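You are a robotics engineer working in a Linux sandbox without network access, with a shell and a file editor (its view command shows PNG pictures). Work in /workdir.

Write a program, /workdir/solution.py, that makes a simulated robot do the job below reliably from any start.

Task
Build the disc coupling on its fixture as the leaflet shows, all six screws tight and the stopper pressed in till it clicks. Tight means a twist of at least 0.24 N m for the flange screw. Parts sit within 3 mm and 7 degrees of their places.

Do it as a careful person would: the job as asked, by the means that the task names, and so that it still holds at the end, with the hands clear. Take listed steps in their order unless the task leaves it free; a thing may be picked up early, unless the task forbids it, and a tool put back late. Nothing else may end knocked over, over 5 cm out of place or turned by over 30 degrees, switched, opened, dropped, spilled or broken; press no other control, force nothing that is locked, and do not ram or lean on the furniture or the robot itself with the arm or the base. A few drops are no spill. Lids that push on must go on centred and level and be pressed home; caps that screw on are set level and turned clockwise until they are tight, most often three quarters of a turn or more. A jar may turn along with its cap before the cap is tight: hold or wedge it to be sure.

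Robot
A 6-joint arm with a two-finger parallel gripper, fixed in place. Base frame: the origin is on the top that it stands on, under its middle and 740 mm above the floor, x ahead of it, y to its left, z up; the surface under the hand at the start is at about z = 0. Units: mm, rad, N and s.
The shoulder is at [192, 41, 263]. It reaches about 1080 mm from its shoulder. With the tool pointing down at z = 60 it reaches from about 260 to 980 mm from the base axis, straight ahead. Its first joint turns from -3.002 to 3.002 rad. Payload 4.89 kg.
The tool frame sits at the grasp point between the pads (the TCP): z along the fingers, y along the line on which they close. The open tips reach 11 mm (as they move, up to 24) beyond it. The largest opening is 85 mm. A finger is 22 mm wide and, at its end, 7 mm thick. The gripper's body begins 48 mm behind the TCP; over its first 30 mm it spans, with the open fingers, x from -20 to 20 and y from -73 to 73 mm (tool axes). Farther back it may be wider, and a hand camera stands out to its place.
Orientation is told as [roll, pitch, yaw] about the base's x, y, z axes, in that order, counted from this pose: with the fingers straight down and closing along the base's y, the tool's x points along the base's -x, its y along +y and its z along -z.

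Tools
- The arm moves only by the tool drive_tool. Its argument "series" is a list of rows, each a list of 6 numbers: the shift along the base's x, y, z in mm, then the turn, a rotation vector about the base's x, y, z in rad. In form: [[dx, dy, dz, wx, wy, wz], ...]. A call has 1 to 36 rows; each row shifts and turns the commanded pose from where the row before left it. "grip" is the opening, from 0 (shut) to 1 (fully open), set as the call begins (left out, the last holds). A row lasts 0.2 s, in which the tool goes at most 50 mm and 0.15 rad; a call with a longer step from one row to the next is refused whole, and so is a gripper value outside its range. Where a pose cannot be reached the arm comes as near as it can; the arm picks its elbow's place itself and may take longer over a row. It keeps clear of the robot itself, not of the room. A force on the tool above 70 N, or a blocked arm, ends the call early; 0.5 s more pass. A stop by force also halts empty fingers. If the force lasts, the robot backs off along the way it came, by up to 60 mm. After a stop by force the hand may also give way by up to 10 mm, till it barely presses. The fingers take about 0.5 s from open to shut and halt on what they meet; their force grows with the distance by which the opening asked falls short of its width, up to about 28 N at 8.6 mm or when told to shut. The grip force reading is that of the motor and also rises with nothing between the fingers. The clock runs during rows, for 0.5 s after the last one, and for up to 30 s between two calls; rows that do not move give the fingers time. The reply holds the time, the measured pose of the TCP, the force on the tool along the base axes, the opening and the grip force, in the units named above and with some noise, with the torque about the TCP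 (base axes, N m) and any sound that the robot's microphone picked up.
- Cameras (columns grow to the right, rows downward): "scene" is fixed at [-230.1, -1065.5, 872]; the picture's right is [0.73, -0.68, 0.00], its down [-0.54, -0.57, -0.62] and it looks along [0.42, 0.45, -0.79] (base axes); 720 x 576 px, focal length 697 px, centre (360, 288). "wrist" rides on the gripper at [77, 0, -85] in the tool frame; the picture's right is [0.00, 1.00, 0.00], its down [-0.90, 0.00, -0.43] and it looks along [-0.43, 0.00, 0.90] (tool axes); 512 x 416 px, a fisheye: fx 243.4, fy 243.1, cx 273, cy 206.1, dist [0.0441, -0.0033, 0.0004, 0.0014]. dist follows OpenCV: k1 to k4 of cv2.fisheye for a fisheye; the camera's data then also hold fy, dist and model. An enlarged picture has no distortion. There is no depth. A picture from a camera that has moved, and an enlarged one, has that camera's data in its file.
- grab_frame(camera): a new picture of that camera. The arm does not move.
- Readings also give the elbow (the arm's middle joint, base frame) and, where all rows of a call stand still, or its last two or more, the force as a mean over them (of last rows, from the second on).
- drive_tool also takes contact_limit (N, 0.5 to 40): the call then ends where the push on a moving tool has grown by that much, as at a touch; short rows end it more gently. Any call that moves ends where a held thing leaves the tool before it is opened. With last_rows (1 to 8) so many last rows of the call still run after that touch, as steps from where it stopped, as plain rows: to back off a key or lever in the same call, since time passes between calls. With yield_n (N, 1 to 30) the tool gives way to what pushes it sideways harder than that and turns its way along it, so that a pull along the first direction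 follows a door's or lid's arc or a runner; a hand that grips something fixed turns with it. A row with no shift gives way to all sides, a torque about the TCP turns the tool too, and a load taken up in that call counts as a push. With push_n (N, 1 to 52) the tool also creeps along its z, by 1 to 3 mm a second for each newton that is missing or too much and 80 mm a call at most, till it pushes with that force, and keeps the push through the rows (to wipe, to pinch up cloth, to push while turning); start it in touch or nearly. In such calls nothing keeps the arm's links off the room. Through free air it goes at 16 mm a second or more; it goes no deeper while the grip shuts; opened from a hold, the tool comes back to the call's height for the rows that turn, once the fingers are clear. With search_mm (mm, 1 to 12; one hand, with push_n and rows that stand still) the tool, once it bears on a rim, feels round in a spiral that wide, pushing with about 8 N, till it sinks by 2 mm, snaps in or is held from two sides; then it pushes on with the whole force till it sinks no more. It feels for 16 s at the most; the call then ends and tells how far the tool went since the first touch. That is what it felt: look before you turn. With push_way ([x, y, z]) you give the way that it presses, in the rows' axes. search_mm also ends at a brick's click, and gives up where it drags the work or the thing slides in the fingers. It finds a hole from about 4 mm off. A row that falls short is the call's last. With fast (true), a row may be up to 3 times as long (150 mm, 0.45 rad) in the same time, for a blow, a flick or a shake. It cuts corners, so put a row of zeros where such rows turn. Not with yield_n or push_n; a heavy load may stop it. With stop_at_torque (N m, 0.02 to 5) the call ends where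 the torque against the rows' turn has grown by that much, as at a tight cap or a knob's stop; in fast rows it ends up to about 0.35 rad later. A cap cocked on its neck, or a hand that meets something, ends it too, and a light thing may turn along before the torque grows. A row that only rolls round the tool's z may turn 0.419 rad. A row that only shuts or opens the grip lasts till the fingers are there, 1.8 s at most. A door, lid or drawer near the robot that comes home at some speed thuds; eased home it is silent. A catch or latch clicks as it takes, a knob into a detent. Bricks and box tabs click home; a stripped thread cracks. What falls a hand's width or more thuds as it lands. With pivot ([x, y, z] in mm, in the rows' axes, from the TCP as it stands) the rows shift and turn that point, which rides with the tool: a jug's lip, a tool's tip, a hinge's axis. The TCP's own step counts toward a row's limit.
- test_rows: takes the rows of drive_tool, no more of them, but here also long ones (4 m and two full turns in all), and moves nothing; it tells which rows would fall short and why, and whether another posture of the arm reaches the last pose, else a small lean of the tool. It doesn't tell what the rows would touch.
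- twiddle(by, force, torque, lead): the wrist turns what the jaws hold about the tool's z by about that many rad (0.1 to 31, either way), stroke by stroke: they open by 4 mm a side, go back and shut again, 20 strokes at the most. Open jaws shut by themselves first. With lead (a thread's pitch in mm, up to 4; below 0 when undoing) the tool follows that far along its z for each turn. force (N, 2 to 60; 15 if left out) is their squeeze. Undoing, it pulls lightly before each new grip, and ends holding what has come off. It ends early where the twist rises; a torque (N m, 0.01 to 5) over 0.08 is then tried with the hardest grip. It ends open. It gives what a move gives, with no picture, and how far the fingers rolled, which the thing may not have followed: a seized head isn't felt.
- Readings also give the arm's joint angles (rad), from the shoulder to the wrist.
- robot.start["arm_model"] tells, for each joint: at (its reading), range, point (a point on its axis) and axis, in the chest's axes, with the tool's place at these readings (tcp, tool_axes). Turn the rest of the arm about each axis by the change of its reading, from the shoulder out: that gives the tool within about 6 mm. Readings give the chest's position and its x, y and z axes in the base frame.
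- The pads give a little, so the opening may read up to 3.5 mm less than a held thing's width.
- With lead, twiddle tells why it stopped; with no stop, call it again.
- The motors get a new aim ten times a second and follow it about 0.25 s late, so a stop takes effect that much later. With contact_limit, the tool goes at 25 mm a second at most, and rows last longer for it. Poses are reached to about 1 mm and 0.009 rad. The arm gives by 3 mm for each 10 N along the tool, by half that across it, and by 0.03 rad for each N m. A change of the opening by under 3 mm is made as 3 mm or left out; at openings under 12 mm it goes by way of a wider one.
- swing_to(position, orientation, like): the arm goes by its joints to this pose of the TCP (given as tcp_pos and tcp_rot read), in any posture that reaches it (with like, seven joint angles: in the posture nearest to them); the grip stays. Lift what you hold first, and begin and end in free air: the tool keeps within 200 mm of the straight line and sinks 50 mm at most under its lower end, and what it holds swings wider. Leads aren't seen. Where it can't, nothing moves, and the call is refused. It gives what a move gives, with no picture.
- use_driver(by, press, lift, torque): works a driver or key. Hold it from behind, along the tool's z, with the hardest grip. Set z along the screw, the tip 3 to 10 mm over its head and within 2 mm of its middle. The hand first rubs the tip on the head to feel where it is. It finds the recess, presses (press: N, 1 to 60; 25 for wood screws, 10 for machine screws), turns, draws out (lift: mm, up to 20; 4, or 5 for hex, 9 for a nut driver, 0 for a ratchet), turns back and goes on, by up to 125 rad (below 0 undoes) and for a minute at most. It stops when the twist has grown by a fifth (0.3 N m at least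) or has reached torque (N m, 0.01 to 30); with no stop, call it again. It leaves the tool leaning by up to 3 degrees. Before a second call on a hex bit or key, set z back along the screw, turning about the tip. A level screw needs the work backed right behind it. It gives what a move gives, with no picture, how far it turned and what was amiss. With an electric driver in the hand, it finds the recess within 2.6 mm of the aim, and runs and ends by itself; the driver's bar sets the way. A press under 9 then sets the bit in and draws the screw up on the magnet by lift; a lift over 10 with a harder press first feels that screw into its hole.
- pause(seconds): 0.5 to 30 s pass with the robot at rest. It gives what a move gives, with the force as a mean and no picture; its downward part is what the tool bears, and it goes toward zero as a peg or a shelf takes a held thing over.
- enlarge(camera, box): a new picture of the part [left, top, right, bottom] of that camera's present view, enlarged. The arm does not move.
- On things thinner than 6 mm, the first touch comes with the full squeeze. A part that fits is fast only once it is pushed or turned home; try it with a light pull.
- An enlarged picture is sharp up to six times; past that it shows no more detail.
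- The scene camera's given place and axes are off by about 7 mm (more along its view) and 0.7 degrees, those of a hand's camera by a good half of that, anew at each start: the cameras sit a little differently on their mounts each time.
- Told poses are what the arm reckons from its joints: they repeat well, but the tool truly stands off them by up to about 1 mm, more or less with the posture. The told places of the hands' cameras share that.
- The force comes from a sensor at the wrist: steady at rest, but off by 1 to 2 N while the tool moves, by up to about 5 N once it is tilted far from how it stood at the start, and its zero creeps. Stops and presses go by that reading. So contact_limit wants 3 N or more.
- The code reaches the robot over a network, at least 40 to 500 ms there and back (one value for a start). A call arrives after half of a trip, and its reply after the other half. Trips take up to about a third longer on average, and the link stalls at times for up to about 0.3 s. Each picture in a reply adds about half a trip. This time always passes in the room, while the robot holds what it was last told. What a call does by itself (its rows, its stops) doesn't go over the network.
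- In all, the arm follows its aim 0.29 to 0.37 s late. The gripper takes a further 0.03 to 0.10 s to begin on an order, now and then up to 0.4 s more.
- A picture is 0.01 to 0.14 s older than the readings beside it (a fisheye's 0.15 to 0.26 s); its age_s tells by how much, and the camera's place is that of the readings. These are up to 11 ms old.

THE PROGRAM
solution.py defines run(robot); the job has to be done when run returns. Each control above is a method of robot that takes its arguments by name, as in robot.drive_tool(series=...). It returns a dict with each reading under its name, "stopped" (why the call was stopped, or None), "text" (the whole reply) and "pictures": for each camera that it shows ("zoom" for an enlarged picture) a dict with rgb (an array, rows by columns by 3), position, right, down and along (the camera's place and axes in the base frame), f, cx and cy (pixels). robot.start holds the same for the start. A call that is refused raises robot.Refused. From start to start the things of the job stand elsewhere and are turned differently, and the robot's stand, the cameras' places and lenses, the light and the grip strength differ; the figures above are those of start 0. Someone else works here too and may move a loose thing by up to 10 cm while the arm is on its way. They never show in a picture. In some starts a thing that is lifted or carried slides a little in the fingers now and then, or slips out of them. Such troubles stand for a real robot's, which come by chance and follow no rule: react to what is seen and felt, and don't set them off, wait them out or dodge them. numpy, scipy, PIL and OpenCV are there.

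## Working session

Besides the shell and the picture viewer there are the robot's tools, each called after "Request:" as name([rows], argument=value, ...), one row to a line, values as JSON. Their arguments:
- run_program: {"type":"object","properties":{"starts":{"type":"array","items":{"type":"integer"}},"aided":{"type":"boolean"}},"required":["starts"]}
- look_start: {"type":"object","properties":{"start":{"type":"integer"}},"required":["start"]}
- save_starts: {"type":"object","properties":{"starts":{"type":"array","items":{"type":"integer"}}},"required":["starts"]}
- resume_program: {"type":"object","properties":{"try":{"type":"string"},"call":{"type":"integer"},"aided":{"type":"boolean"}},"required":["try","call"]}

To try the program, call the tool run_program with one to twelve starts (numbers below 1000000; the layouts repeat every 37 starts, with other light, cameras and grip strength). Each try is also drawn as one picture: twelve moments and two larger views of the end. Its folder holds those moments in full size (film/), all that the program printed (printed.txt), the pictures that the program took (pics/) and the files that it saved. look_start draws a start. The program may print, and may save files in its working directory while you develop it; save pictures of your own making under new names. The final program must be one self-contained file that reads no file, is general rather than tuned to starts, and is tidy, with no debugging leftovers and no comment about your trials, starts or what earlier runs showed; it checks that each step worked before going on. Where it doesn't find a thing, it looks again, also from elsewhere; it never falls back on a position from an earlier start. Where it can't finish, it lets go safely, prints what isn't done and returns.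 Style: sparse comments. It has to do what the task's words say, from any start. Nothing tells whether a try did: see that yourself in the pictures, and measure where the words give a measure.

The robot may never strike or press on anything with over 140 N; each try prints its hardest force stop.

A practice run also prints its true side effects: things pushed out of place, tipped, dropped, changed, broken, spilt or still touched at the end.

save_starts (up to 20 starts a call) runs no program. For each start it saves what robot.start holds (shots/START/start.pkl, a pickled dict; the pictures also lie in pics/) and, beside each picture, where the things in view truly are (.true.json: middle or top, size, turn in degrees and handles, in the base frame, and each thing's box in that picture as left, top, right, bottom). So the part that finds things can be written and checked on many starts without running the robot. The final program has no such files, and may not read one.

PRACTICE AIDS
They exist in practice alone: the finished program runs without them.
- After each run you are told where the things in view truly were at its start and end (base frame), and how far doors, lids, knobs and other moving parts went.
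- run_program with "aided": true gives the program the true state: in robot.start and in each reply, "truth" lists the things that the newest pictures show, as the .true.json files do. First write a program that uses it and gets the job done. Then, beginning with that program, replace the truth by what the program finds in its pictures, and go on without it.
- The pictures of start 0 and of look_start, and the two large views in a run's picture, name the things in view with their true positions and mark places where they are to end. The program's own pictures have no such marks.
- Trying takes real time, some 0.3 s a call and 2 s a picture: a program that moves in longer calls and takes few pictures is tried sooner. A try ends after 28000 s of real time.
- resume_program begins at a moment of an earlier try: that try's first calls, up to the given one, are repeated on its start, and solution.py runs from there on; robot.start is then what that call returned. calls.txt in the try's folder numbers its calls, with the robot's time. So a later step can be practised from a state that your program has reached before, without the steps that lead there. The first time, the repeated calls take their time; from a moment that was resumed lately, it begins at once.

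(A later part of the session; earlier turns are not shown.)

```bash
cd /workdir/dev; python3 lg.py 28:130 -g "slipped|no room|found|< fetch|> take|set_aside|stow_key|drag|look_about" | tail -60 | cut -c1-170; cat st.py
```

```text
673 < set_aside False
673 > drag <screw [649.7 -309.1 8] y180.0 z[-0.01 0.038 -0.999]>
673 < drag False
673 < fetch !! the hand cannot get at the screw
673 > look_about [649.84 -309.49 17.62]
#674 t1202 go[6 grip=1.00] [673.6 -321.8 355.7] j6 -0.19 F[0 0 0] Tz0.02 w84.8
680 found screw 0.66 [834.6 -332.6 8.6] y12.1 z[0.956 0.206 0.209] err[-4.6 5.4 -23.4] tilt76
680 < look_about None
680 > set_aside <screw [834.6 -332.6 8.6] y12.1 z[0.956 0.206 0.209]> [72]
680 < set_aside False
680 > drag <screw [834.6 -332.6 8.6] y12.1 z[0.956 0.206 0.209]>
680 < drag False
680 < fetch !! the hand cannot get at the screw
680 > look_about [825.35 -334.56 6.61]
#681 t1215 go[6 grip=1.00] [827.7 -335.4 360.8] j6 -0.16 F[1 0 1.1] Tz-0.01 w84.8
687 < look_about None
687 > set_aside <screw [834.6 -332.6 8.6] y12.1 z[0.956 0.206 0.209]> [72]
687 < set_aside False
687 > drag <screw [834.6 -332.6 8.6] y12.1 z[0.956 0.206 0.209]>
687 < drag False
687 < fetch !! the hand cannot get at the screw
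687 > look_about [825.35 -334.56 6.61]
#688 t1224 go[3 grip=1.00] [827.7 -335.4 360.8] j6 -0.16 F[0 0 0.3] Tz-0.01 w84.8
694 found screw 0.55 [877.1 -450.6 7.9] y-180.0 z[-0.017 0.026 -1] err[47.3 -110.9 -12.5] tilt76
694 < look_about None
694 > set_aside <screw [877.1 -450.6 7.9] y-180.0 z[-0.017 0.026 -1]> [72]
694 < set_aside False
694 > drag <screw [877.1 -450.6 7.9] y-180.0 z[-0.017 0.026 -1]>
#695 t1238 go[9 grip=0.00] [879 -450.6 96.7] j6 -1.23 F[1 -1 0.8] Tz0.03 w0.0
#696 t1240 drag[5] [879.3 -450.3 66] j6 -1.23 F[1 0 1.5] Tz0.04 w0.0
#697 t1242 drag[11 cl=3] [879.6 -449.7 63.1] j6 -1.22 F[2 0 1.1] Tz0.05 w0.0 STOP 6
#698 t1246 drag[14] [899.8 -438.7 62.7] j6 -1.20 F[0 -1 0.3] Tz0.03 w0.0
#699 t1248 rise[6] [899.9 -438.8 66.9] j6 -1.20 F[0 0 0.4] Tz-0.01 w0.0
#700 t1249 rise[2] [899.8 -439 102.6] j6 -1.20 F[0 0 0.3] Tz0.03 w0.0
700 > look_about [877.27 -450.89 17.54]
#701 t1252 go[10 grip=1.00] [824.6 -420.7 375] j6 -0.16 F[0 0 0.7] Tz0.0 w84.8
707 found screw 0.65 [829.9 -327.9 7.8] y180.0 z[0.001 -0.049 -0.999] err[-0.1 12.6 -12.5] tilt76
707 < look_about None
707 < drag True
707 < fetch False
707 > set_aside <screw [829.9 -327.9 7.8] y180.0 z[0.001 -0.049 -0.999]> [72]
707 < set_aside False
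707 > drag <screw [829.9 -327.9 7.8] y180.0 z[0.001 -0.049 -0.999]>
#708 t1268 go[16 grip=0.00] [828.2 -333.5 95.2] j6 -1.87 F[1 0 0.6] Tz0.03 w0.0
#709 t1269 drag[5] [828.5 -333.6 63.5] j6 -1.87 F[1 0 0.7] Tz0.01 w0.0
#710 t1272 drag[10 cl=3] [828.6 -333.4 58.8] j6 -1.87 F[1 0 1.5] Tz0.02 w0.0 STOP 9
#711 t1276 drag[15] [834.6 -310.2 57.5] j6 -1.85 F[0 -1 0.2] Tz0.0 w0.0
#712 t1277 rise[5] [834.6 -310.3 61.6] j6 -1.85 F[0 0 0] Tz0.0 w0.0
#713 t1279 rise[2] [834.8 -310.3 97.7] j6 -1.85 F[1 0 -0.4] Tz-0.01 w0.0
713 > look_about [829.94 -327.41 17.49]
#714 t1282 go[15 grip=1.00] [831.8 -327.5 361] j6 -0.17 F[0 0 0.1] Tz0.0 w85.2
720 found screw 0.51 [650.4 -309.2 8] y180.0 z[-0.002 0.022 -1] err[17.4 -22.4 -20.4] tilt0
720 < look_about None
720 < drag True
720 < fetch False
720 > set_aside <screw [650.4 -309.2 8] y180.0 z[-0.002 0.022 -1]> [72]
720 < set_aside False
720 > drag <screw [650.4 -309.2 8] y180.0 z[-0.002 0.022 -1]>
720 < drag False
720 < fetch !! the hand cannot get at the screw
"""room from a recorded state"""
from rec import *
def load_state(run,n,who=None):
    R=rec(run);S=[r for r in R if r['what']=='state' and r['n']<=n and who in (None,r['who'])][-1]
    H=[r for r in R if r['what']=='heights'][-1]['H'].astype(float);S0=[r for r in R if r['what']=='state' and len(r['things'])>5][0]
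    th=things(S0['things']);room=Room(Grid(th[0].T,5.),H,th)
    th[:]=things(S['things']);room.update();return S,room,th
def grips_why(room,t,k=8,skip=()):
    G=[(room.grip_cost(t,g,skip)[0],g) for g in grips(t,True)]
    print(t.kind,pp(inv(room.things[0].T)@t.T),'r%.0f'%norm((t.middle-FIRST_AXIS)[:2]),'n',len(G),'reach',sum(why(room,g.tool,(),())!='reach' for _,g in G))
    for c,g in sorted([x for x in G if why(room,x[1].tool,(),())!='reach'],key=lambda x:x[0])[:k]: print('     %.0f lean %.0f w%.0f/%.0f'%(c,np.degrees(lean_of(g.tool)),g.width,g.opening),why(room,g.tool,(g.width,g.opening),(t,*skip)))
def layout(st):
    D=[d for d in sorted(glob.glob('/workdir/runs/*/rec.pkl')) if int(d.split('start')[1].split('/')[0])%37==st and d.split('/')[3][:3]>='021' and 'heights' in [r['what'] for r in pickle.load(open(d,'rb'))]]
    import os
    if D:
        RR=pickle.load(open(D[-1],'rb'));H=[r for r in RR if r['what']=='heights'][-1]['H'].astype(float);kn=[r for r in RR if r['what']=='state' and len(r['things'])>5][0]['things']
        if st in(20,25) and os.path.exists(D[-1][:-7]+'redo.pkl'): kn=pickle.load(open(D[-1][:-7]+'redo.pkl','rb'))
    elif os.path.exists('/workdir/runs/018_start%d/found2.pkl'%st): m,kn,H=pickle.load(open('/workdir/runs/018_start%d/found2.pkl'%st,'rb'))
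    else: return None
    return kn,H
def room_of(st):
    l=layout(st)
    if l: th=things(l[0]);return Room(Grid(th[0].T,5.),l[1],th)
def topview(room,c,half=90,px=3.3,tools=()):
    n=int(2*half*px);F=room.things[0].T;c=carry(inv(F),c);i,j=np.mgrid[:n,:n];L=np.dstack([c[0]+j/px-half,c[1]+half-i/px,0*i]);im=np.full((n,n,3),(90,130,90),np.uint8)
    for z in (2,7,12,22,33,60):
        P=carry(F,L+UP*z)
        for t in room.things+[room.leaflet]:
            if t.distance(carry(F,c)[None])[0]<2*half:
                im[t.distance(P)<0]=np.array({'rack':(40,120,190),'screw':(20,20,20),'key':(0,0,200),'thin hub':(170,60,20)}.get(t.kind,(150,150,150)))*(0.8+z/120)
    for T,w in tools:
        for z,col in ((22,(255,255,0)),(3,(255,0,255))):
            m=(Thing('h',T,hand_shape(w)).distance(carry(F,L+UP*z))<0).astype(np.uint8);im[m>cv2.erode(m,np.ones((3,3)))]=col
    return im
```

```bash
cd /workdir; cat src/f_plan.py
```

```text
# ---------------------------------------------------------------- planning

BLOCKED = 100.0
TURNS = np.arange(24) * TAU / 24

# For each kind: its width in the jaws and their opening, the grasp's place on its axis,
# the least and the greatest depth of that place in the pads, and how far the tips may sink below it.
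GRASPS = {'thick hub': (36.0, 60.0, 21.5, 0.0, 6.0, 6.0), 'thin hub': (36.0, 60.0, 21.5, 0.0, 6.0, 6.0),
          'disc': (82.8, 85.1, 7.0, 0.0, 3.0, 3.0), 'bush': (19.0, 34.0, 7.5, 0.0, 3.0, 3.0),
          'stopper': (26.0, 42.0, 12.5, 0.0, 3.0, 3.0), 'screw': (18.0, 32.0, 0.75, 3.5, 5.0, 9.0)}
TIP_HEIGHT = 1.4

Grip = namedtuple('Grip', 'tool width opening cost')
Plan = namedtuple('Plan', 'cost thing grip', defaults=(BLOCKED, None, None))


def upright_tool(point, yaw):
    return frame(point, turn(UP * yaw) @ DOWN)


def lean_of(tool):
    return angle(tool[:3, 2], -UP)


def lean_cost(lean):
    return 10 * lean ** 2 + 6 * lean


def grip_at(point, closing, lean, width, opening, least, most, sink, floor=0.0):
    """The hand closes along a line through the point and leans about that line, its lowest corner kept up."""
    z = turn(closing * lean) @ unit(closing * closing[2] - UP)
    x = np.cross(closing, z)
    sink = min(sink, point[2] - floor * (floor > 3) - TIP_HEIGHT - abs(closing[2]) * (opening / 2 + 6.6))
    inset = np.clip((sink + least * z[2]) / max(abs(x[2]), 1e-3), 3.5, 11)
    depth = np.clip((sink - inset * abs(x[2])) / -z[2], 0.7 * least, most)
    tool = frame(point + x * np.sign(x[2]) * (11 - inset) - z * (tip_reach(width) - depth),
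                 np.column_stack([x, closing, z]))
    oblique = max(0.8 - unit(carry(tool, MOUNT[:3, 3]) - point)[2], 0)
    return Grip(tool, width, opening, lean_cost(lean_of(tool)) + 8 * oblique + 25 * abs(closing[2]))


def tip_shows(hold):
    """True if the camera sees past the handle to the tip of a key that is held like this."""
    eye = carry(inv(hold), MOUNT[:3, 3])
    return not SHAPES['key'].hides((3.1 * unit(eye * [1, 1, 0]) + UP * 4)[None], eye, 0.0)[0]


def key_grips(key):
    """By the handle's sides, the leans counted from straight behind; if it lies, also in any other way."""
    (ends, y, z), found = key.T[:3, :3].T, []
    holds = [(0, KEY_GRIP, y, 0, (16.0, 34.0, 12.0, 28.5 if z[2] > 0.8 else 17.0, 40.0))]
    if abs(z[2]) < 0.9:
        holds += [(0, along, unit(np.cross(UP, z)), 24 - 0.2 * along - sink, (6.4, 20.0, 3.0, 8.0, sink))
                  for along in (20, 38, 52) for sink in (4.5, 8.0)]
        holds += [(x, KEY_GRIP, z, 12, (19.8, 32.0, 3.0, 9.0, 5.5)) for x in (22, -22)]
        holds.append((0, KEY_GRIP, ends, 40, (72.0, 85.1, 6.0, 10.0, 40.0)))
    for x, along, closing, extra, sizes in holds:
        for way in (closing, -closing) if abs(closing[2]) < 0.72 else ():
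            down = unit(way * way[2] - UP)
            leans = np.arctan2(np.cross(z, down) @ way, -z @ down) + np.arange(-30, 31) * 0.113
            for lean in leans[np.abs(leans) < 1.15]:
                grip = grip_at(carry(key.T, [x, 0, along]), way, lean, *sizes)
                if not extra or key.distance(carry(grip.tool, hand_cloud(round(grip.opening))[0])).min() > 3:
                    found.append(grip._replace(cost=grip.cost + extra + 15 * (not tip_shows(inv(grip.tool) @ key.T))))
    return sorted(found, key=lambda grip: grip.cost)


def grips(thing, makeshift=False):
    """All ways to take hold of a thing, the plainest first; makeshift ones serve only to move it aside."""
    if thing.kind == 'key':
        return key_grips(thing)
    if thing.kind in WIDE and tilt_of(thing.T) > 0.02:
        level = Thing(thing.kind, flat(0, 0))
        found = [grip._replace(tool=thing.T @ grip.tool) for grip in grips(level, makeshift)]
        return sorted((g._replace(cost=g.cost + 12 * abs(g.tool[2, 1])) for g in found), key=lambda grip: grip.cost)
    width, opening, along, least, most, sink = GRASPS[thing.kind]
    point, axis = carry(thing.T, UP * along), thing.T[:3, 2]
    ways, leans, floor = [heading(a) for a in TURNS], np.arange(-6, 7) * 0.17, 0.0
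    on_side = thing.kind in LYING and abs(axis[2]) < 0.8
    if thing.kind == 'disc':
        ways = [heading(yaw_of(thing.T) + TAU / 4 + a) for a in TURNS[::4]]
    elif on_side:
        across, leans = unit(np.cross(UP, axis)), np.arange(-10, 11) * 0.113
        ways = [side * turn(axis * roll) @ across for side in (1, -1) for roll in (0, 0.11, -0.11)]
        least, sink, floor = max(least, 1.5), 9.0, point[2] - width / 2

    def family(extra, point, ways, *sizes, leans=leans):
        found = [grip_at(point, way, lean, *sizes) for way in ways for lean in leans]
        return [grip._replace(cost=grip.cost + extra) for grip in found]
    found = family(0, point, ways, width, opening, least, most, sink, floor)
    if thing.kind in LYING:
        found += family(6, point, ways, width, width + 6, least, most, sink, floor)
    if makeshift and thing.kind in LYING and not on_side:
        between = [heading(a + TAU / 48) for a in TURNS]
        found += family(4, point, ways + between, width, width + 9, least, most, sink, leans=(0.6, 0.76, 0.93, 1.1))
        if thing.kind == 'screw':
            found += family(12, carry(thing.T, UP * 5.5), ways, 13.0, 24.0, 1.0, 3.0, 3.5)
    if makeshift and thing.kind == 'screw' and on_side:
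        aslant = [turn(axis * roll) @ way for way in ways[::3] for roll in (0.2, -0.2, 0.3, -0.3)]
        found += family(6, point, aslant, width, width + 6, 2.5, most, sink, floor)
        floor = min(floor, carry(thing.T, -UP * SHANK)[2] - 3)
        for along in (-15, -21):
            by_shank = family(10, carry(thing.T, UP * along), ways[::3], 7.6, 17.0, 2.0, 3.5, 4.5, floor)
            found += [grip for grip in by_shank if grip.tool[:3, 2] @ axis > -0.17]
        if 0 < axis[2] < 0.35:
            ends = [side * unit(axis * [1, 1, 0]) for side in (1, -1)]
            found += family(12, thing.middle - UP, ends, 35.3, 50.0, 1.0, 4.0, 9.0, floor)
    if makeshift and thing.kind in LYING:
        steep = [grip for grip in found if abs(grip.tool[2, 0]) < 0.36]
        found += [grip._replace(tool=shifted(grip.tool, x * np.cross(grip.tool[:3, 1], UP)), cost=grip.cost + 5)
                  for grip in steep for x in (-6.5, 6.5)]
    return sorted(found, key=lambda grip: grip.cost)


def either_way(thing):
    """A thing's pose and, for a lying bush, the same with its ends changed."""
    return [thing.T] + [thing.T @ frame(UP * 16, DOWN)] * (thing.kind == 'bush' and tilt_of(thing.T) > 0.6)


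def release_width(width):
    return min(width + 11, 85.1)


@lru_cache(None)
def body_cloud(kind):
    shape = SHAPES[kind]
    lines = [np.linspace(a, b, 2 + int((b - a) / 14)) for a, b in zip(shape.lo, shape.hi)]
    P = np.stack(np.meshgrid(*lines), -1).reshape(-1, 3)
    return P[shape.distance(P) < 8]


def within_reach(T):
    """The pose itself or, if it is too far out, the nearest towards the arm's base."""
    inward = unit((FIRST_AXIS - T[:3, 3]) * [1, 1, 0])
    return next((P for P in (shifted(T, inward * d) for d in range(0, 200, 8)) if reachable(P)), T)


def way_up(T, level, shun_mast):
    """Corners from a pose up to a level; near the mast the arm may swing away from it as it rises."""
    tops = [shifted(T, UP * d) for d in np.linspace(max(level - T[2, 3], 0), 0, 8)]
    found = solve_arm(tops[0])
    if not shun_mast or found is None or found[0][0] > -1.82:
        return [within_reach(tops[0])]
    return [next((P for P in tops if reachable(P)), T), swung(tops[0], -1.8 - found[0][0])]


class Room:
    """The things that are known, and a map of heights for all else."""

    def __init__(self, grid, height, things):
        self.grid, self.things, self.banned, self.daring = grid, things, [], 0.0
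        self.leaflet = find_leaflet(height, grid)
        height[grid.footprint(self.leaflet, 20, np.arange(0, 260, 20.0))] = 0
        front = np.flatnonzero((height == 0).sum(0) > 20).max()
        height[:, front - 3:] = 0
        self.height = height
        self.update()

    def update(self):
        for thing in self.things:
            self.height[self.grid.footprint(thing, 10 + 0.45 * thing.corners[:, 2].max())] = 0
        height = np.maximum(self.height, 140 * ndimage.binary_opening(self.height > 0, np.ones((6, 6))))
        self.maps = np.dstack([ndimage.distance_transform_edt(height <= z) * self.grid.cell
                               for z in np.r_[0, LEVELS[:-1]]]).astype(np.float32)

    def unknown(self, P):
        """How far each point is from all that the map holds."""
        i, j = np.clip(self.grid.cell_of(P).round().astype(int), 0, self.grid.n - 1).T
        return np.hypot(self.maps[j, i], np.maximum(P[:, 2:] - LEVELS, 0)).min(1)

    def crowding(self, P, rooms, skip=(), floor=0.0):
        """A cost for how near the points come to anything: BLOCKED or more if they lack their room."""
        low = (P[:, 2] - rooms).min() - floor
        spares = [max((self.unknown(P) - rooms).min() - 6, -5)] + [low] * int(low < 0)
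        lo, hi = (P - rooms[:, None]).min(0), (P + rooms[:, None]).max(0)
        for thing in [*self.things, self.leaflet]:
            middle, reach = thing.middle, thing.shape.radius + 6
            if thing not in skip and (middle > lo - reach).all() and (middle < hi + reach).all():
                near = ((P - middle) ** 2).sum(1) < (rooms + reach) ** 2
                if near.any():
                    spares.append((thing.distance(P[near]) - rooms[near]).min())
        spares = np.array(spares)
        return float((0.15 * np.clip(6 - spares, 0, 6) ** 2 + (spares < 0) * (BLOCKED - 10 * spares)).sum())

    def robot_cloud(self, tool, width, joints):
        P, rooms = hand_cloud(round(width))
        links = np.vstack([np.linspace(joints[0], joints[1], 6), joints[2:]])
        return np.vstack([carry(tool, P), links]), np.r_[rooms, np.full(len(links), 60.0)]

    def pose_cost(self, tool, widths, skip, rise, give=0.0):
        """What it costs to stand at a pose that is entered from above, and the last joint's angle there."""
        found, top = solve_arm(tool), shifted(tool, UP * rise)
        if found is None or not allowed(found[0]) or not reachable(top) or abs(found[0][5]) > 2.85:
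            return 3 * BLOCKED, 0.0
        if found[0][0] < -1.8 and not reachable(shifted(tool, UP * (rise + 60))):
            return 3 * BLOCKED, 0.0
        cost = 6.0 * (not reachable(shifted(top, 14 * unit((tool[:3, 3] - FIRST_AXIS) * [1, 1, 0]))))
        cost += 12.0 * sum(norm(gap(T, tool) * [1, 1, 1, 40, 40, 40]) < 14 for T in self.banned)
        for width in widths:
            if cost < BLOCKED:
                P, rooms = self.robot_cloud(tool, width, found[1])
                cost += self.crowding(P, rooms - give - self.daring, skip)
        return cost, found[0][5]

    def grip_cost(self, thing, grip, skip=(), give=0.0):
        widths = grip.width, grip.opening
        cost, roll = self.pose_cost(grip.tool, widths, (thing, *skip), hover_of(thing.kind) + 8, give)
        return cost + grip.cost, roll

    def can_grip(self, thing, skip=()):
        return any(self.grip_cost(thing, grip, skip)[0] < BLOCKED for grip in grips(thing, True))

    def dragging(self, thing):
        """The best pose for the shut finger tips on top of a thing and the way to draw it, or None."""
        P = carry(thing.T, thing.shape.edges[:, :3])
        crown, best, choices = P[P[:, 2] > P[:, 2].max() - 0.4].mean(0), (BLOCKED / 2, None), []
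        others = [t for t in self.things if t is not thing] + [self.leaflet]
        for way in map(heading, TURNS):
            ahead = crown * [1, 1, 0] + UP * 6 + way * np.array([[18], [45], [70]])
            clear = np.min([self.unknown(ahead), *(t.distance(ahead) for t in others)], axis=0).clip(None, 40).mean()
            jam = max(0.0, *(-t.distance(P + way * 10).min() for t in others))
            for a, lean in product(TURNS[::2], (0, 0.25, -0.25, 0.55, -0.55)):
                tool = upright_tool(crown, azimuth(way) + a) @ frame([0, 0, 0], turn([0, lean, 0]))
                tool = tool @ frame([11 * np.sign(lean), 0, -tip_reach(0)])
                tool = shifted(tool, -way * (3 if lean else 3 + 4 * abs(np.cos(a))))
                choices.append((5 * jam - 2 * clear + 8 * abs(np.sin(a)) + 20 * abs(lean) ** 0.5, tool, way * 24))
        for cost, tool, way in sorted(choices, key=lambda choice: choice[0]):
            if cost < best[0]:
                more = max(self.pose_cost(T, (0,), (thing,), 40)[0] for T in (tool, shifted(tool, way)))
                best = min(best, (cost + more + BLOCKED * (more >= BLOCKED), (tool, way)), key=lambda choice: choice[0])
        return best[1]

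    def placing(self, thing, hold, width, targets, roll, memory, bound=BLOCKED, give=0.0):
        """The best target for a thing held like this, as (cost, pose); low targets are preferred."""
        best = (bound, None)
        for T in targets:
            tool = T @ inv(hold)
            cost = lean_cost(lean_of(tool)) + 0.5 * max(T[2, 3] - targets[0][2, 3], 0) * (thing.kind != 'key')
            if cost < best[0]:
                name = (tool[:3] * [30, 30, 30, 1.5]).round().astype(int).tobytes()
                if name not in memory:
                    memory[name] = self.pose_cost(tool, (width, release_width(width)), (thing,), 48, give)
                cost += memory[name][0] + 0.25 * abs(memory[name][1] - roll)
                best = min(best, (cost, T), key=lambda choice: choice[0])
        return best

    def plan(self, things, targets, roll, skip=(), makeshift=False):
        """The best way to bring one of these things to one of the targets; its thing is None if there is none."""
        best, memory, choices = Plan(), {}, []
        ups = np.array([T[2, :3] for T in targets])
        for thing, thing.T in [(t, T) for t in things for T in either_way(t)]:
            bound = BLOCKED
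            for grip in grips(thing, makeshift):
                turned = np.arccos(np.clip((ups @ (-grip.tool[:3, 2] @ thing.T[:3, :3])).max(), -1, 1))
                least = lean_cost(turned)
                if turned < (1.2 if makeshift else 0.95) and grip.cost + least < bound:
                    cost, grip_roll = self.grip_cost(thing, grip, skip)
                    cost += 0.25 * abs(grip_roll - roll)
                    bound = min(bound, cost + least + 25)
                    choices.append((cost + least, cost, grip_roll, thing, thing.T, grip))
        for least, cost, grip_roll, thing, T, grip in sorted(choices, key=lambda choice: choice[0]):
            if least < best.cost:
                hold = inv(grip.tool) @ T
                more, target = self.placing(thing, hold, grip.width, targets, grip_roll, memory, best.cost - cost)
                if target is not None:
                    best, thing.T = Plan(cost + more, thing, grip), T
        return best

    def handy(self, thing, poses, targets, count):
        """Those of the poses from which the thing could best go on to one of the targets."""
        was, rated = thing.T, []
        for thing.T in poses:
            rated.append((self.plan([thing], targets, 0.0).cost, thing.T))
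        thing.T = was
        return [T for cost, T in sorted(rated, key=lambda r: r[0])[:count] if cost < BLOCKED]

    def free_spots(self, thing, count):
        """Open places on the table, in easy reach and apart from each other."""
        P = self.grid.points[::4, ::4].reshape(-1, 3)
        far = np.linalg.norm((P - FIRST_AXIS)[:, :2], axis=1)
        P = P[(far > 520) & (far < 750) & (self.height[::4, ::4].ravel() == 0)]
        P = P[np.abs(carry(inv(self.things[0].T), P)[:, :2]).max(1) < 270]
        clear = np.min([self.unknown(P)] + [t.distance(P + UP * 6) - 30 * (t.shape.radius > 75)
                                            for t in [*self.things, self.leaflet] if t is not thing], axis=0)
        worth = np.minimum(clear, 75 + thing.shape.radius) - 0.03 * np.linalg.norm(P - thing.middle, axis=1)
        spots, least = [], 12 + (46 if thing.kind in WIDE else thing.shape.radius)
        for k in np.argsort(-worth):
            if len(spots) < count and clear[k] > least and all(norm(P[k] - p) > 70 for p in spots):
                spots.append(P[k])
        return spots

    def way_cost(self, corners, width, load, hold, bound):
        cargo = carry(hold, body_cloud(load.kind)) if load else np.zeros((0, 3))
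        poses = corners[:1] + [T for a, b in zip(corners, corners[1:]) for T in steps_between(a, b, 24, 0.2)]
        worst = 0.0
        for T in poses:
            found = solve_arm(T)
            if found is None or not allowed(found[0]):
                worst = max(worst, 1.5 * BLOCKED)
            if found is not None:
                P, rooms = self.robot_cloud(T, width, found[1])
                worst = max(worst, self.crowding(np.vstack([P, carry(T, cargo)]),
                                                 np.r_[rooms, np.zeros(len(cargo))] + 10, (load,), 26))
            if worst >= bound:
                break
        return worst

    def route(self, start, goal, width, load=None, hold=None):
        """Corners of the lowest way that is clear: up, across and down, perhaps by way of an upright pose."""
        best = (np.inf, None)
        for level, detour in [(z, None) for z in (0, 70, 90, 110, 135, 165, 200)] + \
                [(z, k) for z in (100, 135, 200, 260, 340) for k in range(4)]:
            up, down = (way_up(T, level, detour is not None) for T in (start, goal))
            a, b = up[-1], down[-1]
            middle = 0.3 * (a[:3, 3] + b[:3, 3]) + 0.4 * (self.things[0].middle * [1, 1, 0] + UP * max(level, a[2, 3]))
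            righted = [within_reach(frame(middle, swing(T[:3, 2], -UP) @ T[:3, :3])) for T in (a, b)]
            corners = up + ([], righted[:1], righted[1:], righted)[detour or 0] + down[::-1]
            best = min(best, (self.way_cost(corners, width, load, hold, best[0]), corners), key=lambda way: way[0])
            if best[0] < BLOCKED:
                break
        return best[1] + [goal]


def hover_of(kind):
    return 55.0 if kind == 'key' else 38.0
```

```bash
cd /workdir/dev; python3 lg.py 28:130 -g "slipped|no room|found|< fetch|> take|> set_aside|stow_key|> look_about|take_stock" | awk '{n=$1; gsub("#","",n); if (n+0>520 && n+0<675) print}' | grep -v "take_stock.*screw\|take_stock.*bush\|^#" | cut -c1-170 | head -50; cat ../src/e_survey.py | sed -n 126,380p
```

```text
526 > take <screw [753 -405.4 8.5] y-95.2 z[-0.088 -0.974 0.209]> <grip lean26 w18/24 c11>
532 < fetch True
534 < insert !! the screw slipped from the fingers
534 > look_about [738.3 -399.7 165]
541 (take_stock) rack 0.87 [-0.06 0.12 0.01] [0 0 0]
541 (take_stock) key 0.17 [-0.35 0.4 0] [-0.001 -0.001 0.032]
541 (take_stock) holder 0.84 [-0.15 0.14 0.01] [0 -0.001 -0.002]
541 (take_stock) stopper 0.97 [-0.08 -0.21 0] [-0.001 0 0] err[-0.3 -0.4 0.2] tilt0
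541 found screw 0.70 [654.5 -295.9 8] y180.0 z[0.014 -0.022 -1] err[21.4 -8.7 -20.4] tilt0
548 (take_stock) rack 0.82 [0.13 0.1 0.1] [0 -0.002 0]
548 (take_stock) holder 0.86 [-0.16 0.15 0.02] [0 -0.001 -0.002]
548 (take_stock) stopper 0.95 [-0.06 -0.18 0] [-0.002 -0.001 0] err[-0.2 -0.4 0.2] tilt0
548 found key 0.68 [771.3 -380.6 5.3] y-0.5 z[0.004 0.021 1]
548 > take <screw [722.8 -282.5 8.6] y91.0 z[-0.017 0.978 0.209]> <grip lean39 w18/24 c17>
554 < fetch True
569 > take <screw [735.7 -262.4 8.6] y-137.7 z[-0.724 -0.658 0.209]> <grip lean27 w18/24 c14>
575 < fetch True
587 > set_aside <screw [654.5 -295.9 8] y180.0 z[0.014 -0.022 -1]> [72]
587 < fetch !! the hand cannot get at the screw
587 > look_about [654.37 -295.71 17.62]
594 (take_stock) rack 0.92 [0.23 -0.02 0.02] [0.001 0 0.001]
594 (take_stock) holder 0.81 [-0.32 0.19 -0.01] [0.001 -0.001 -0.003]
594 (take_stock) key 0.94 [1.5 1.05 0.02] [0.013 -0.009 0.001]
594 found screw 0.66 [834.5 -332.9 8.6] y11.7 z[0.957 0.199 0.209] err[-4.7 5.1 -23.4] tilt76
594 > set_aside <screw [834.5 -332.9 8.6] y11.7 z[0.957 0.199 0.209]> [72]
594 < fetch !! the hand cannot get at the screw
594 > look_about [825.25 -334.86 6.61]
601 (take_stock) rack 0.97 [-0.18 -0.15 0.02] [0.001 0.001 -0.001]
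601 (take_stock) holder 0.91 [-0.38 0.08 0.02] [0 -0.001 -0.002]
601 (take_stock) stopper 0.95 [-0.45 -0.19 0] [-0.001 0 0] err[-0.6 -0.4 0.2] tilt0
601 (take_stock) key 0.95 [0.37 -0.01 -0.01] [0.001 -0.004 0.001]
601 found screw 0.50 [876.8 -450.6 8] y180.0 z[-0.021 0.039 -0.999] err[47.1 -111 -12.4] tilt76
601 > set_aside <screw [876.8 -450.6 8] y180.0 z[-0.021 0.039 -0.999]> [72]
607 > look_about [877.05 -451.01 17.64]
614 (take_stock) rack 0.97 [0.02 0.08 -0.07] [0 0 -0.001]
614 (take_stock) holder 0.90 [-0.42 0.36 0] [0 0 -0.002]
614 (take_stock) stopper 0.95 [-0.3 0.14 0] [0 0 0] err[-0.5 -0.1 0.2] tilt0
614 (take_stock) key 0.91 [-0.13 -0.01 -0.03] [-0.001 0 0]
614 found screw 0.64 [829.9 -327.2 7.9] y180.0 z[0 -0.019 -1] err[-0.1 13 -12.4] tilt76
614 < fetch False
614 > set_aside <screw [829.9 -327.2 7.9] y180.0 z[0 -0.019 -1]> [72]
620 > look_about [829.92 -327 17.55]
627 (take_stock) rack 0.97 [0.02 -0.13 0.04] [0.001 0.001 -0.001]
627 (take_stock) holder 0.92 [-0.19 0.05 0.02] [0 0 -0.004]
627 (take_stock) stopper 0.94 [-0.26 -0.32 0] [-0.001 0 0] err[-0.4 -0.5 0.2] tilt0
627 (take_stock) key 0.95 [0.46 -0.1 -0.01] [0.001 -0.002 0.001]
627 found screw 0.56 [877.1 -450.1 8] y179.7 z[-0.003 0.053 -0.999] err[47.1 -110.6 -12.4] tilt76
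627 < fetch False
627 > set_aside <screw [877.1 -450.1 8] y179.7 z[-0.003 0.053 -0.999]> [72]
633 > look_about [877.1 -450.59 17.61]
    """The best fit of edges and colours that starts from these poses, as (score, thing)."""
    fits, near = [], views[0].scale(poses[0][:3, 3]) > 3.5
    for _, T in search(views[0], model(kind), poses, reach, others, 5 if near else 2 + (reach > 15), keep):
        T, score = refine(views, model(kind), T, np.array(loose), others, sigmas=CLOSE if near else FAR)
        fits.append((score * likeness(views, Thing(kind, T), others), Thing(kind, T)))
    return max(fits, key=lambda fit: fit[0])


def hunted(views, thing, spread, reach, others, axes=np.eye(3), count=400):
    """The best fit within a spread of shifts and turns, each round drawing new poses nearer to the best ones."""
    chance, view, centred = np.random.default_rng(0), views[0], frame(-thing.shape.middle)
    shapes, poses, near = [Thing(thing.kind, centred)], [thing.T @ inv(centred)], view.scale(thing.middle)
    for share in (1, 0.45, 0.2):
        jolts = (chance.normal(size=(int(count * share ** 0.7), 2, 3)) * np.reshape(spread, (2, 3)) * share) @ axes.T
        poses += [nudged(poses[k % len(poses)], d.ravel()) for k, d in enumerate(jolts)]
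        blur = int(np.clip(near * (0.8 + share), 2, 8))
        poses = [T for _, T in search(view, shapes, poses, reach if share == 1 else min(reach, 6), others, blur, 10)]
    fits = []
    for T in poses[:5]:
        T, score = refine(views, shapes, T, np.maximum(spread, [min(reach, 3)] * 2 + [0] * 4), others, axes)
        fit = Thing(thing.kind, T @ centred)
        fits.append((score * likeness(views, fit, others), fit))
    return max(fits, key=lambda fit: fit[0])


def best_rest(views, kind, point, others):
    """The likeliest way in which a thing of this kind rests near the point, the usual way tried first."""
    best = (-1.0, None)
    for k, poses in enumerate(rest_poses(kind, point, others)):
        give = 0.12 if kind == 'screw' and k else 0.003
        loose = [9, 9, 0.3 + 15 * give, give, give, 0.3]
        score, thing = fitted(views, kind, poses, 6 + 0.35 * SIGNS[kind][2][1], others, loose)
        best = max(best, (score - (0.12 if kind == 'bush' else 0.05) * (k > 0), thing), key=lambda fit: fit[0])
        if best[0] > {'screw': 0.85, 'stopper': 1.0}.get(kind, 0.68):
            break
    return best


def beside(point, things, reach=110):
    return [t for t in things if t.distance(point[None])[0] < reach]


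def clash(a, b):
    if a.kind == b.kind:
        return norm(a.middle - b.middle) < 14
    kinds = {a.kind, b.kind}
    return 'key' not in kinds and kinds != {'screw', 'rack'} and b.distance(a.middle[None])[0] < 1


def find(kind, views, grid, known, count, odds):
    """Things of a kind beside those that are known, the best first; odds weighs each cell of the grid."""
    if kind == 'key':
        return find_key(views, grid, known, odds)
    colours, level, inner, outer, _ = SIGNS[kind]
    labels = np.array([grid.thrown(view, view.open_labels, level) for view in views])
    share = (np.isin(labels, colours).sum(0) / np.maximum((labels > 0).sum(0), 1)).astype(np.float32)
    for thing in known:
        if kind != 'screw' or thing.kind != 'fixture':
            share[grid.footprint(thing, 1.5, [min(level, thing.corners[:, 2].max() - 1)])] = 0
    response = (grid.mean(share, *inner) - grid.mean(share, *outer)) * odds
    found = []

    def keep(score, thing):
        score *= sample(odds, grid.cell_of(thing.middle[None]))[0]
        if score > 0.36 and not any(clash(thing, other) for other in known):
            rivals = [fit for fit in found if clash(thing, fit[1])]
            if all(score > fit[0] for fit in rivals):
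                found[:] = [fit for fit in found if fit not in rivals] + [(score, thing)]
    for rack in [t for t in known if t.kind == 'rack' and kind == 'screw']:
        for hole in carry(rack.T, RACK_HOLES):
            chosen = best_views(views, hole, 20, 3)
            if chosen:
                keep(*fitted(chosen, kind, [frame(hole + UP * 10)], 3, beside(hole, known), [2, 2, 2, .05, .05, 1e-3]))
    for _ in range(2 * count + (6 if inner[1] < 20 else 2)):
        at = np.unravel_index(response.argmax(), response.shape)
        if response[at] < 0.15 or sum(score > 0.75 for score, _ in found) >= count:
            break
        point = grid.points[at]
        response[grid.within(point, max(inner[1] + 4, 18))] = 0
        chosen = best_views(views, point + UP * level, inner[1] + 14, 3)
        if chosen:
            keep(*best_rest(chosen, kind, point, beside(point, known)))
    found.sort(key=lambda fit: -fit[0])
    if kind in WIDE and not (found and found[0][0] > 0.75):
        places = [t.middle for _, t in found[:1]] + [t.middle for t in known if t.kind in ('fixture', 'rack')]
        return find_leaning(kind, views, known, places) or found[:1]
    return found[:count]


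def top_of(things, P):
    """The height of the highest of these things over each point."""
    levels = np.arange(0.5, 100)
    columns = (P * [1, 1, 0])[..., None, :] + levels[:, None] * UP
    return np.max([((t.distance(columns) < 0) * (levels + 0.5)).max(-1) for t in things] + [0 * P[..., 0]], axis=0)


def find_leaning(kind, views, known, places):
    """A wide part that rests on other things near one of the places, in a list that may be empty."""
    for place in places:
        others, chosen = beside(place, known), best_views(views, place, 80, 3)
        if chosen:
            z = 8 + 0.6 * top_of(others, place + ring(30, 0)).mean()
            score, thing = hunted(chosen, Thing(kind, flat(*place[:2], z)), [0, 0, 12, 0.14, 0.14, 0.7], 75, others)
            if score > 0.7:
                return [(score, thing)]
    return []


def find_perched(kind, views, base, known):
    """A small part that lies on the base or on what is built there, as (score, thing)."""
    chance, view, others = np.random.default_rng(0), views[0], beside(base.middle, known)
    view.pass_over(others)
    rests = [T for group in rest_poses(kind, np.zeros(3), []) for T in group * (16 // len(group) or 1)]
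    rests += [frame(UP * 4)] * 8 * (kind == 'screw')
    P = carry(base.T, chance.uniform(base.shape.lo, base.shape.hi, (1500, 3))) * [1, 1, 0]
    P[:, 2] = np.sort(top_of(others, P[:, None] + ring(5, 0, 5)))[:, 3]
    poses = [nudged(rests[k % len(rests)], np.r_[p, chance.normal(size=3) * 0.15]) for k, p in enumerate(P)]
    fits, tried = [(0.0, None)], []
    for _, T in search(view, model(kind), poses, 10, others, 3, 300):
        thing = Thing(kind, T)
        if len(tried) < 8 and likeness(views, thing, others) > 0.5 and \
                not any(clash(thing, other) for other in tried + [t for t in others if t.kind == kind]):
            tried.append(thing)
            fits.append(hunted(views, thing, [0, 0, 4, 0.2, 0.2, 0.2], 4, others, count=120))
    return max(fits, key=lambda fit: fit[0])


def red_patch(view, point):
    """The pixels of the large red patches near a point."""
    red = cv2.morphologyEx((view.labels == RED).astype(np.uint8), cv2.MORPH_OPEN, np.ones((3, 3), np.uint8))
    uv = np.argwhere(red)[:, ::-1]
    uv = uv[np.linalg.norm(uv - view.project(point), axis=1) < 85 * view.scale(point)]
    patch = ndimage.label(red)[0][uv[:, 1], uv[:, 0]]
    sizes = np.bincount(patch, minlength=1)
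    return uv[sizes[patch] > 0.1 * sizes.max()]


def key_misfit(view, patch, R, tips):
    """For many poses of the key: how ill the handle fills the red patch, and the shaft the dark streak."""
    (balls, r), ways = SHAPES['key'].cushions[0], ring(1, 0, 16)[:, :2].T
    P = np.vstack([balls, UP * 81]) @ R.transpose(0, 2, 1) + tips[:, None]
    scale = view.scale(P)[..., None]
    off = ((view.project(P) @ ways + r * scale).max(1) - (patch @ ways).max(0)) / scale.mean(1)
    shaft = np.array([-16, -11, -7, 0, 3, 7, 12, 20, 30, 40, 50, 60, 70])
    uv = view.project(tips[:, None] + R[:, None, :, 2] * shaft[:, None])
    u, v = np.clip(uv.round().astype(int), 0, view.size - 1).T
    wrong = (np.isin(view.labels[v, u].T, (DARK, RED)) != (shaft >= 0)) & view.inside(uv)
    return np.log1p(np.abs(off)).mean(1) + wrong.mean(1)


def key_fit(views, T, along, spread, others, axes=np.eye(3)):
    """The key's pose as (score, thing), sought within a spread of shifts and turns about a place on its axis."""
    patches = [(view, red_patch(view, carry(T, UP * KEY_GRIP))) for view in views]
    patches = [(view, patch) for view, patch in patches if len(patch) > 150]
    chance, spread, d = np.random.default_rng(0), np.array(spread), np.zeros((1, 6))
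    pivot = T @ frame(UP * along)
    for share in (1, 1, 0.5, 0.25, 0.12, 0.06, 0.03):
        d = np.vstack([d, chance.choice(d, 3000) * (share < 1) + chance.normal(size=(3000, 6)) * spread * share])
        R = Rotation.from_rotvec(d[:, 3:] @ axes.T).as_matrix() @ T[:3, :3]
        tips = pivot[:3, 3] + d[:, :3] @ axes.T - R[:, :, 2] * along
        cost = sum(key_misfit(*seen, R, tips) for seen in patches) + 0.1 * np.maximum(-tips[:, 2], 0)
        d = d[np.argsort(cost + 0.004 * ((d / spread) ** 2).sum(1))[:30]]
    shapes, fits = [Thing('key', frame(-UP * along))], []
    for start, give in ((pivot, 0.007), (nudged(pivot, (d[0].reshape(2, 3) @ axes.T).ravel()), 0.1)):
        T, score = refine(views, shapes, start, np.minimum(spread, [3, 3, 3, give, give, 0.1]), others, axes, FAR)
        key = Thing('key', T @ shapes[0].T)
        fits.append((score * likeness(views, key, others), key))
    return fits[1] if fits[1][0] > fits[0][0] + 0.03 else fits[0]


def key_rest(views, point, others):
    """The best of all poses of the key that have its handle near the point."""
    view = views[0]
    ray = view.C[:3, :3] @ np.r_[red_patch(view, point).mean(0) - view.centre, view.f]
    point = view.eye + ray * (point - view.eye)[2] / ray[2]
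    fits = [key_fit(views, frame(point - UP * KEY_GRIP), KEY_GRIP, [3, 3, 30, 1, 1, 1], others, swing(UP, -ray))]
    for a in np.arange(4) * TAU / 4:
        T = fits[0][1].T @ frame(UP * KEY_GRIP, turn([a, 0, 0])) @ frame(-UP * KEY_GRIP)
        fits.append(key_fit(views, T, KEY_GRIP, [2, 2, 6, 0.15, 0.15, 0.15], others))
    return max(fits, key=lambda fit: fit[0])


def find_key(views, grid, known, odds):
    """The key, where pictures from two spots or more agree on something red."""
    signs = [np.select([view.open_labels == RED, view.open_labels > 0], [1, -1]).astype(np.float32) for view in views]
    levels, found = np.arange(12, 110, 15.0), []
    votes = np.array([grid.mean(sum(grid.thrown(*seen, z) for seen in zip(views, signs)), 0, 6) * odds for z in levels])
    for _ in range(3):
        k, *at = np.unravel_index(votes.argmax(), votes.shape)
        point = grid.points[tuple(at)] + UP * levels[k]
        chosen = [view for view in best_views(views, point, 60, 3) if len(red_patch(view, point)) > 150]
        if votes.max() > 0.6 and len(chosen) > 1:
            score, key = key_rest(chosen, point, beside(point, known))
            if score > 0.6 and sample(odds, grid.cell_of(carry(key.T, UP[None] * KEY_GRIP)))[0] > 0:
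                found.append((score, key))
        votes[:, grid.within(point, 90)] = 0
    return sorted(found, key=lambda fit: -fit[0])[:1]


def held_key(view, key, others):
    """The key's (score, pose) in the hand; the pads keep its handle, or else its shaft, flat between them."""
    by_shaft = view.width < 10
    along = carry(inv(key.T) @ view.tool, UP * tip_reach(view.width))[2] if by_shaft else KEY_GRIP
    hold = inv(view.tool) @ key.T @ frame(UP * along)
    axis = hold[:3, 2 if by_shaft else np.abs(hold[1, :3]).argmax()]
    hold = frame(hold[:3, 3] * [1, 0, 1], swing(axis, axis * ([1, 0, 1] if by_shaft else [0, 1, 0])) @ hold[:3, :3])
    T, spread, axes = view.tool @ hold @ frame(-UP * along), [6, 0.3, 6, 0.003, 0.2, 0.003], view.tool[:3, :3]
    if by_shaft:
        spread, axes = [1.5, 0.3, 6, 0.003, 0.05, 0.25], np.column_stack([np.cross(axes[:, 1], T[:3, 2]), axes[:, 1], T[:3, 2]])
    score, key = key_fit([view], T, along, spread, others, axes)
    return score, key.T


def held_part(view, thing, others):
    """A part's (score, pose) in the hand. A picture hardly tells its distance, so a slide is sought along the pads."""
    shapes, (_, closing, along) = model(thing.kind), view.tool[:3, :3].T
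    across = unit(np.cross(closing, thing.middle - view.eye))
    axes, loose = np.column_stack([across, closing, np.cross(across, closing)]), np.array([1, .3, .2, .01, .02, .01])
    best, score = refine([view], shapes, thing.T, loose, others, axes)
    if score < 0.72 and thing.kind in WIDE:
        axes = np.column_stack([np.cross(closing, thing.T[:3, 2]), closing, thing.T[:3, 2]])
        rival, fit = hunted([view], thing, [2, 0.5, 3, 0.03, 0.12, 0.15], 5, others, axes)
        return (rival, fit.T) if rival > score + 0.05 else (score, best)
    if score < 0.65:
        pivot = carry(thing.T, UP * GRASPS[thing.kind][2])
        poses = [frame(pivot, turn(closing * a)) @ frame(-pivot) @ thing.T for a in np.arange(-8, 9) * 0.05]
        for _, T in search(view, shapes, poses, 8, others, 5, 3, np.array([along, 0.1 * closing])):
            T, rival = refine([view], shapes, T, loose, others, axes)
            if rival > score + 0.15:
                best, score = T, rival
    return score, best


LEVELS = np.array([10.0, 20.0, 35.0, 60.0, 100.0, 140.0, 200.0, 280.0])


def heights_seen(views, grid):
    """For each cell, the lowest level at which some picture looks through it onto the mat."""
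    mats = [cv2.erode((view.labels == MAT).astype(np.uint8), np.ones((7, 7), np.uint8)) for view in views]
    height = np.full((grid.n, grid.n), LEVELS[-1])
    for z in np.r_[LEVELS[-2::-1], 0]:
        height[sum(grid.thrown(view, mat, z) for view, mat in zip(views, mats)) > 0] = z
    return height


def find_leaflet(height, grid):
    """The board that leans back behind the fixture; the grid's x points to the front."""
    mid = grid.n // 2
    edge = mid - int(np.median((height[mid - 15:mid + 15, mid::-1] == LEVELS[-1]).argmax(1)))
    runs = ndimage.label(height[:, edge - 2] > 0)[0]
    rows = np.flatnonzero(runs == np.median(runs[mid - 15:mid + 15]))
    shape, half = Shape(), (np.ptp(rows) + 1) * grid.cell / 2
    shape.prism(rectangle(half, 150, (0, 150)), -70, 0, (half, 150), (0, 150))
    foot = np.array([edge + 0.5, rows.mean(), 0]) * grid.cell
    return Thing('leaflet', grid.T @ frame(foot, turn([0, -0.49, 0]) @ np.eye(3)[[2, 0, 1]]), shape.close())
```

```bash
cd /workdir/dev; python3 lg.py 28:130 524 535 | cut -c1-200; cat stress.py; grep -n "def rest_poses" -A32 ../src/e_survey.py; grep -n "def likeness" -A16 ../src/e_survey.py; grep -n "^SIGNS" -A10 ../src/e_survey.py
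```

```text
(refit) disc 0.82 [0.1 -0.09 0] [0 0 0.002] err[-0.2 0.5 -0.2] tilt0
(refit) thin hub 0.85 [-0.09 0.76 0.77] [0.006 0.009 0.001] err[-0.1 -0.9 0.6] tilt0
(refit) thin hub 0.82 [0.01 0.46 0.01] [0 0 0.002] err[-0.2 -1.1 -0.2] tilt0
< confirm True
< persist <thin hub [607.8 -311 57.8] y44.1>
> persist  fitting a screw 14
> fetch screw [72]
> take <screw [753 -405.4 8.5] y-95.2 z[-0.088 -0.974 0.209]> <grip lean26 w18/24 c11>
#527 t870 go[15 grip=0.28] [752.7 -414 65.9] j6 0.80 F[2 -1 0.6] Tz0.13 w23.6
(fit_part) screw 0.80 [0.17 -0.35 -0.02] [0 0 0.004] err[0 -0.3 -0.5] tilt78
#529 t871 take[3] [752.7 -414 47.7] j6 0.80 F[2 -1 0.8] Tz0.11 w23.6
#530 t873 take[5 cl=5] [752.5 -414 27.9] j6 0.80 F[2 -1 0.8] Tz0.12 w23.6
#531 t875 grip[3 grip=0.00] [752.6 -414 28.1] j6 0.79 F[2 -1 0.9] Tz0.11 w17.7
#532 t877 rise[5] [752.7 -413.7 73.7] j6 0.79 F[2 -1 -0.3] Tz0.1 w17.7
< take None hold [-1.1 0 21.2] y-179.7 z[-0.787 0 -0.617]
< fetch True
> check_hold
(check_hold) screw 0.59 [0.01 -0.21 0] [-0.006 0.001 0.002] err[0.2 -0.3 0] tilt78
(check_hold) screw 0.69 [0.05 0.15 0.01] [0.019 -0.001 0.002] err[0.2 -0.2 0.3] tilt78
(check_hold) screw 0.60 [-0.04 -0.21 0] [-0.006 0.001 0.003] err[0.2 -0.3 0] tilt78
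(check_hold) screw 0.50 [-0.07 -0.32 -0.01] [-0.024 0.002 0.002] err[0.2 -0.3 0.3] tilt78
< check_hold True hold [-1.3 0 21.1] y-179.7 z[-0.783 0.003 -0.621]
> insert <thin hub [607.8 -311 57.8] y44.1> [599.3 -277.1 82.8] y-75.9 16.00 2.50
#534 t879 go[18] [738.3 -399.7 165] j6 0.81 F[1 -1 0.4] Tz0.08 w0.0 STOP 6: the held thing left the tool
< insert !! the screw slipped from the fingers
> look_about [738.3 -399.7 165]
#535 t882 go[11 grip=1.00] [761.1 -413.1 355.3] j6 -0.17 F[0 0 0.3] Tz0.01 w84.8


# ================================================================ practice: drops on purpose, no tightening
import random
RNG = random.Random(); PLAN = [None]; DROPS = {}
_take = Bench.take
def take(self, thing, grip):
    n = DROPS.get(thing.kind, 0)
    most = {'screw': 4, 'bush': 4, 'key': 2, 'stopper': 2}.get(thing.kind, 1)
    odds = {'screw': 0.4, 'bush': 0.45, 'key': 0.6, 'stopper': 0.9}.get(thing.kind, 0.7)
    PLAN[0] = 'go' if n < most and RNG.random() < odds else None
    return _take(self, thing, grip)
Bench.take = take
_Jtake = Job.take
def jtake(self, thing, grip):
    L('  > take %s %s' % (describe(thing), describe(grip)))
    try: take(self, thing, grip)
    except Mishap as e:
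        L('  < take !! %s' % e); raise
    L('  < take None hold ' + pp(self.hold))
Job.take = jtake
_arm_run = Arm.run
def arm_run(self, poses, free=False, **o):
    j = JOB[0]
    if j.held is not None and PLAN[0] and sys._getframe(1).f_code.co_name == 'go':
        PLAN[0] = None; DROPS[j.held.kind] = DROPS.get(j.held.kind, 0) + 1
        d = np.cumsum([norm(gap(a, b)[:3]) + 30 * norm(gap(a, b)[3:]) for a, b in zip([self.aim] + poses, poses)])
        k = int(np.searchsorted(d, RNG.uniform(0, d[-1] * 1.05))) + 1
        _arm_run(self, poses[:k], free, **o)
        local = carry(inv(j.things[0].T), (self.T @ j.hold)[:3, 3])
        L('  DROP %s at %s local %s' % (j.held.kind, pp(self.T @ j.hold), local.round(0)))
        print('drop', j.held.kind, local.round(0))
        self.grip(min(self.width + 14, 85.1), 4); self.grip(0, 4)
        return False
    return _arm_run(self, poses, free, **o)
Arm.run = arm_run
def stroke(self, screw, base, seat):
    return bool(self.fetch_key() and self.sight_screw(screw, base, seat))
Job.stroke = stroke
_fit = Job.fit
def fit(self, kind, base, slots, rest=0.0):
    try: return _fit(self, kind, base, slots, rest)
    except Trouble as e:
        print('GAVE UP', kind, e); L('GAVE UP', kind, e)
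        if kind != 'screw': raise
        KIT[kind] -= 1
        for t in self.loose(kind)[max(KIT[kind] - sum(t.kind == kind for t in self.built), 0):]: self.things.remove(t)
        return Thing(kind, base.T @ slots[0])
Job.fit = fit
_persist = Job.persist
Job.persist = lambda self, step, what, tries=9: _persist(self, step, what, min(tries, 9))
66:def rest_poses(kind, point, others):
67-    """Groups of poses in which a thing of this kind may rest at the point."""
68-    heads = np.arange(0, TAU, 0.2)
69-    if kind == 'screw':
70-        rests = [(None, 0)] + [(1.83, 1.5), (1.0, 6.0), (None, 9.0)] * is_near_big(point + UP * 6, others)
71-        return [[lying(kind, point, head, *rest) for head in heads] for rest in rests] + \
72-            [[frame(point + UP * HEAD_TOP, DOWN)]]
73-    turns = np.arange(0, SIGNS[kind][4] or 0.01, 0.08)
74-    groups = [[flat(point[0], point[1], 0, a) for a in turns]]
75-    if kind in LYING:
76-        groups.append([lying(kind, point, head) for head in heads])
77-    if kind == 'stopper':
78-        groups += [[frame(point + UP * 18, DOWN)], [lying(kind, point, head, 1.15, 0.7) for head in heads]]
79-    return groups
80-
81-
82-def is_propped(screw, others):
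83-    """True if something bears a lying screw both near its head and along its shank, and nothing passes through it."""
84-    along, r = np.r_[7, 1, -3:-28:-3], np.r_[6.5, 9, [3.8] * 9]
85-    axis = carry(screw.T, along[:, None] * UP)
86-    under, inside = (np.min([P[:, 2], *(t.distance(P) for t in others)], axis=0)
87-                     for P in (axis - (r[:, None] + 1.2) * UP, axis))
88-    return (under[:3] < 1.5).any() and (under[3:] < 1.5).any() and (inside > 0.5 * r - 2).all()
89-
90-
91-def likeness(views, thing, others):
92-    """1 where the thing's marks have its colour and, for a small one, the mat shows round it; else less."""
93-    def share(P, colours):
94-        seen = np.concatenate([view.labels_at(P, [thing] * (thing.kind != 'key') + others) for view in views])
95-        return (np.isin(seen, colours).sum() + 0.5) / ((seen > 0).sum() + 1)
96-    like = min(1.0, 0.1 + 1.6 * share(carry(thing.T, thing.shape.marks), [thing.shape.colour]))
97-    if thing.shape.radius < 30 and thing.middle[2] < 20:
98-        r = thing.shape.radius + 8
91:def likeness(views, thing, others):
92-    """1 where the thing's marks have its colour and, for a small one, the mat shows round it; else less."""
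93-    def share(P, colours):
94-        seen = np.concatenate([view.labels_at(P, [thing] * (thing.kind != 'key') + others) for view in views])
95-        return (np.isin(seen, colours).sum() + 0.5) / ((seen > 0).sum() + 1)
96-    like = min(1.0, 0.1 + 1.6 * share(carry(thing.T, thing.shape.marks), [thing.shape.colour]))
97-    if thing.shape.radius < 30 and thing.middle[2] < 20:
98-        r = thing.shape.radius + 8
99-        P = thing.middle + np.stack(np.meshgrid(*[np.linspace(-r, r, 17)] * 2, [0]), -1).reshape(-1, 3)
100-        like *= min(1.0, 0.3 + share(P[np.abs(thing.distance(P) - 7) < 3.5] * [1, 1, 0], [MAT]))
101-    if thing.kind == 'screw' and abs(thing.T[2, 2]) < 0.8 and not is_propped(thing, others):
102-        like *= 0.75
103-    if thing.kind == 'stopper':
104-        # It is evenly bright, where a sleeve of the same colour has a dark bore.
105-        red = sample(views[0].tone, views[0].project(carry(thing.T, thing.shape.marks)))[:, 0]
106-        like *= min(1.0, np.mean(red > 0.66 * np.percentile(red, 90)) + 0.1) ** 2
107-    return like
43:SIGNS = {'fixture': ((GREY, WARM), 9, (0, 50), (70, 95), TAU),
44-         'rack': ((WARM,), 23, (0, 68), (86, 100), TAU / 2),
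45-         'holder': ((GREY, DARK, RED), 30, (0, 28), (45, 60), TAU / 4),
46-         'thick hub': ((GREY,), 14, (14, 44), (49, 58), TAU / 3),
47-         'thin hub': ((BLUE,), 8, (14, 44), (49, 58), TAU / 3),
48-         'disc': ((GREY, DARK, WARM), 12, (24, 40), (0, 16), TAU / 3),
49-         'stopper': ((WARM,), 15, (0, 11), (16, 22), 0),
50-         'screw': ((DARK,), 8, (0, 7), (22, 30), TAU),
51-         'bush': ((GREY,), 11, (4, 9), (13, 18), 0)}
52-# How a small part lies on its side: the tilt of its axis, and a point on the axis with its height.
53-LYING = {'screw': (1.36, -3.0, 8.0), 'bush': (TAU / 4, 8.0, 9.5), 'stopper': (TAU / 4, 12.5, 13.0)}
```

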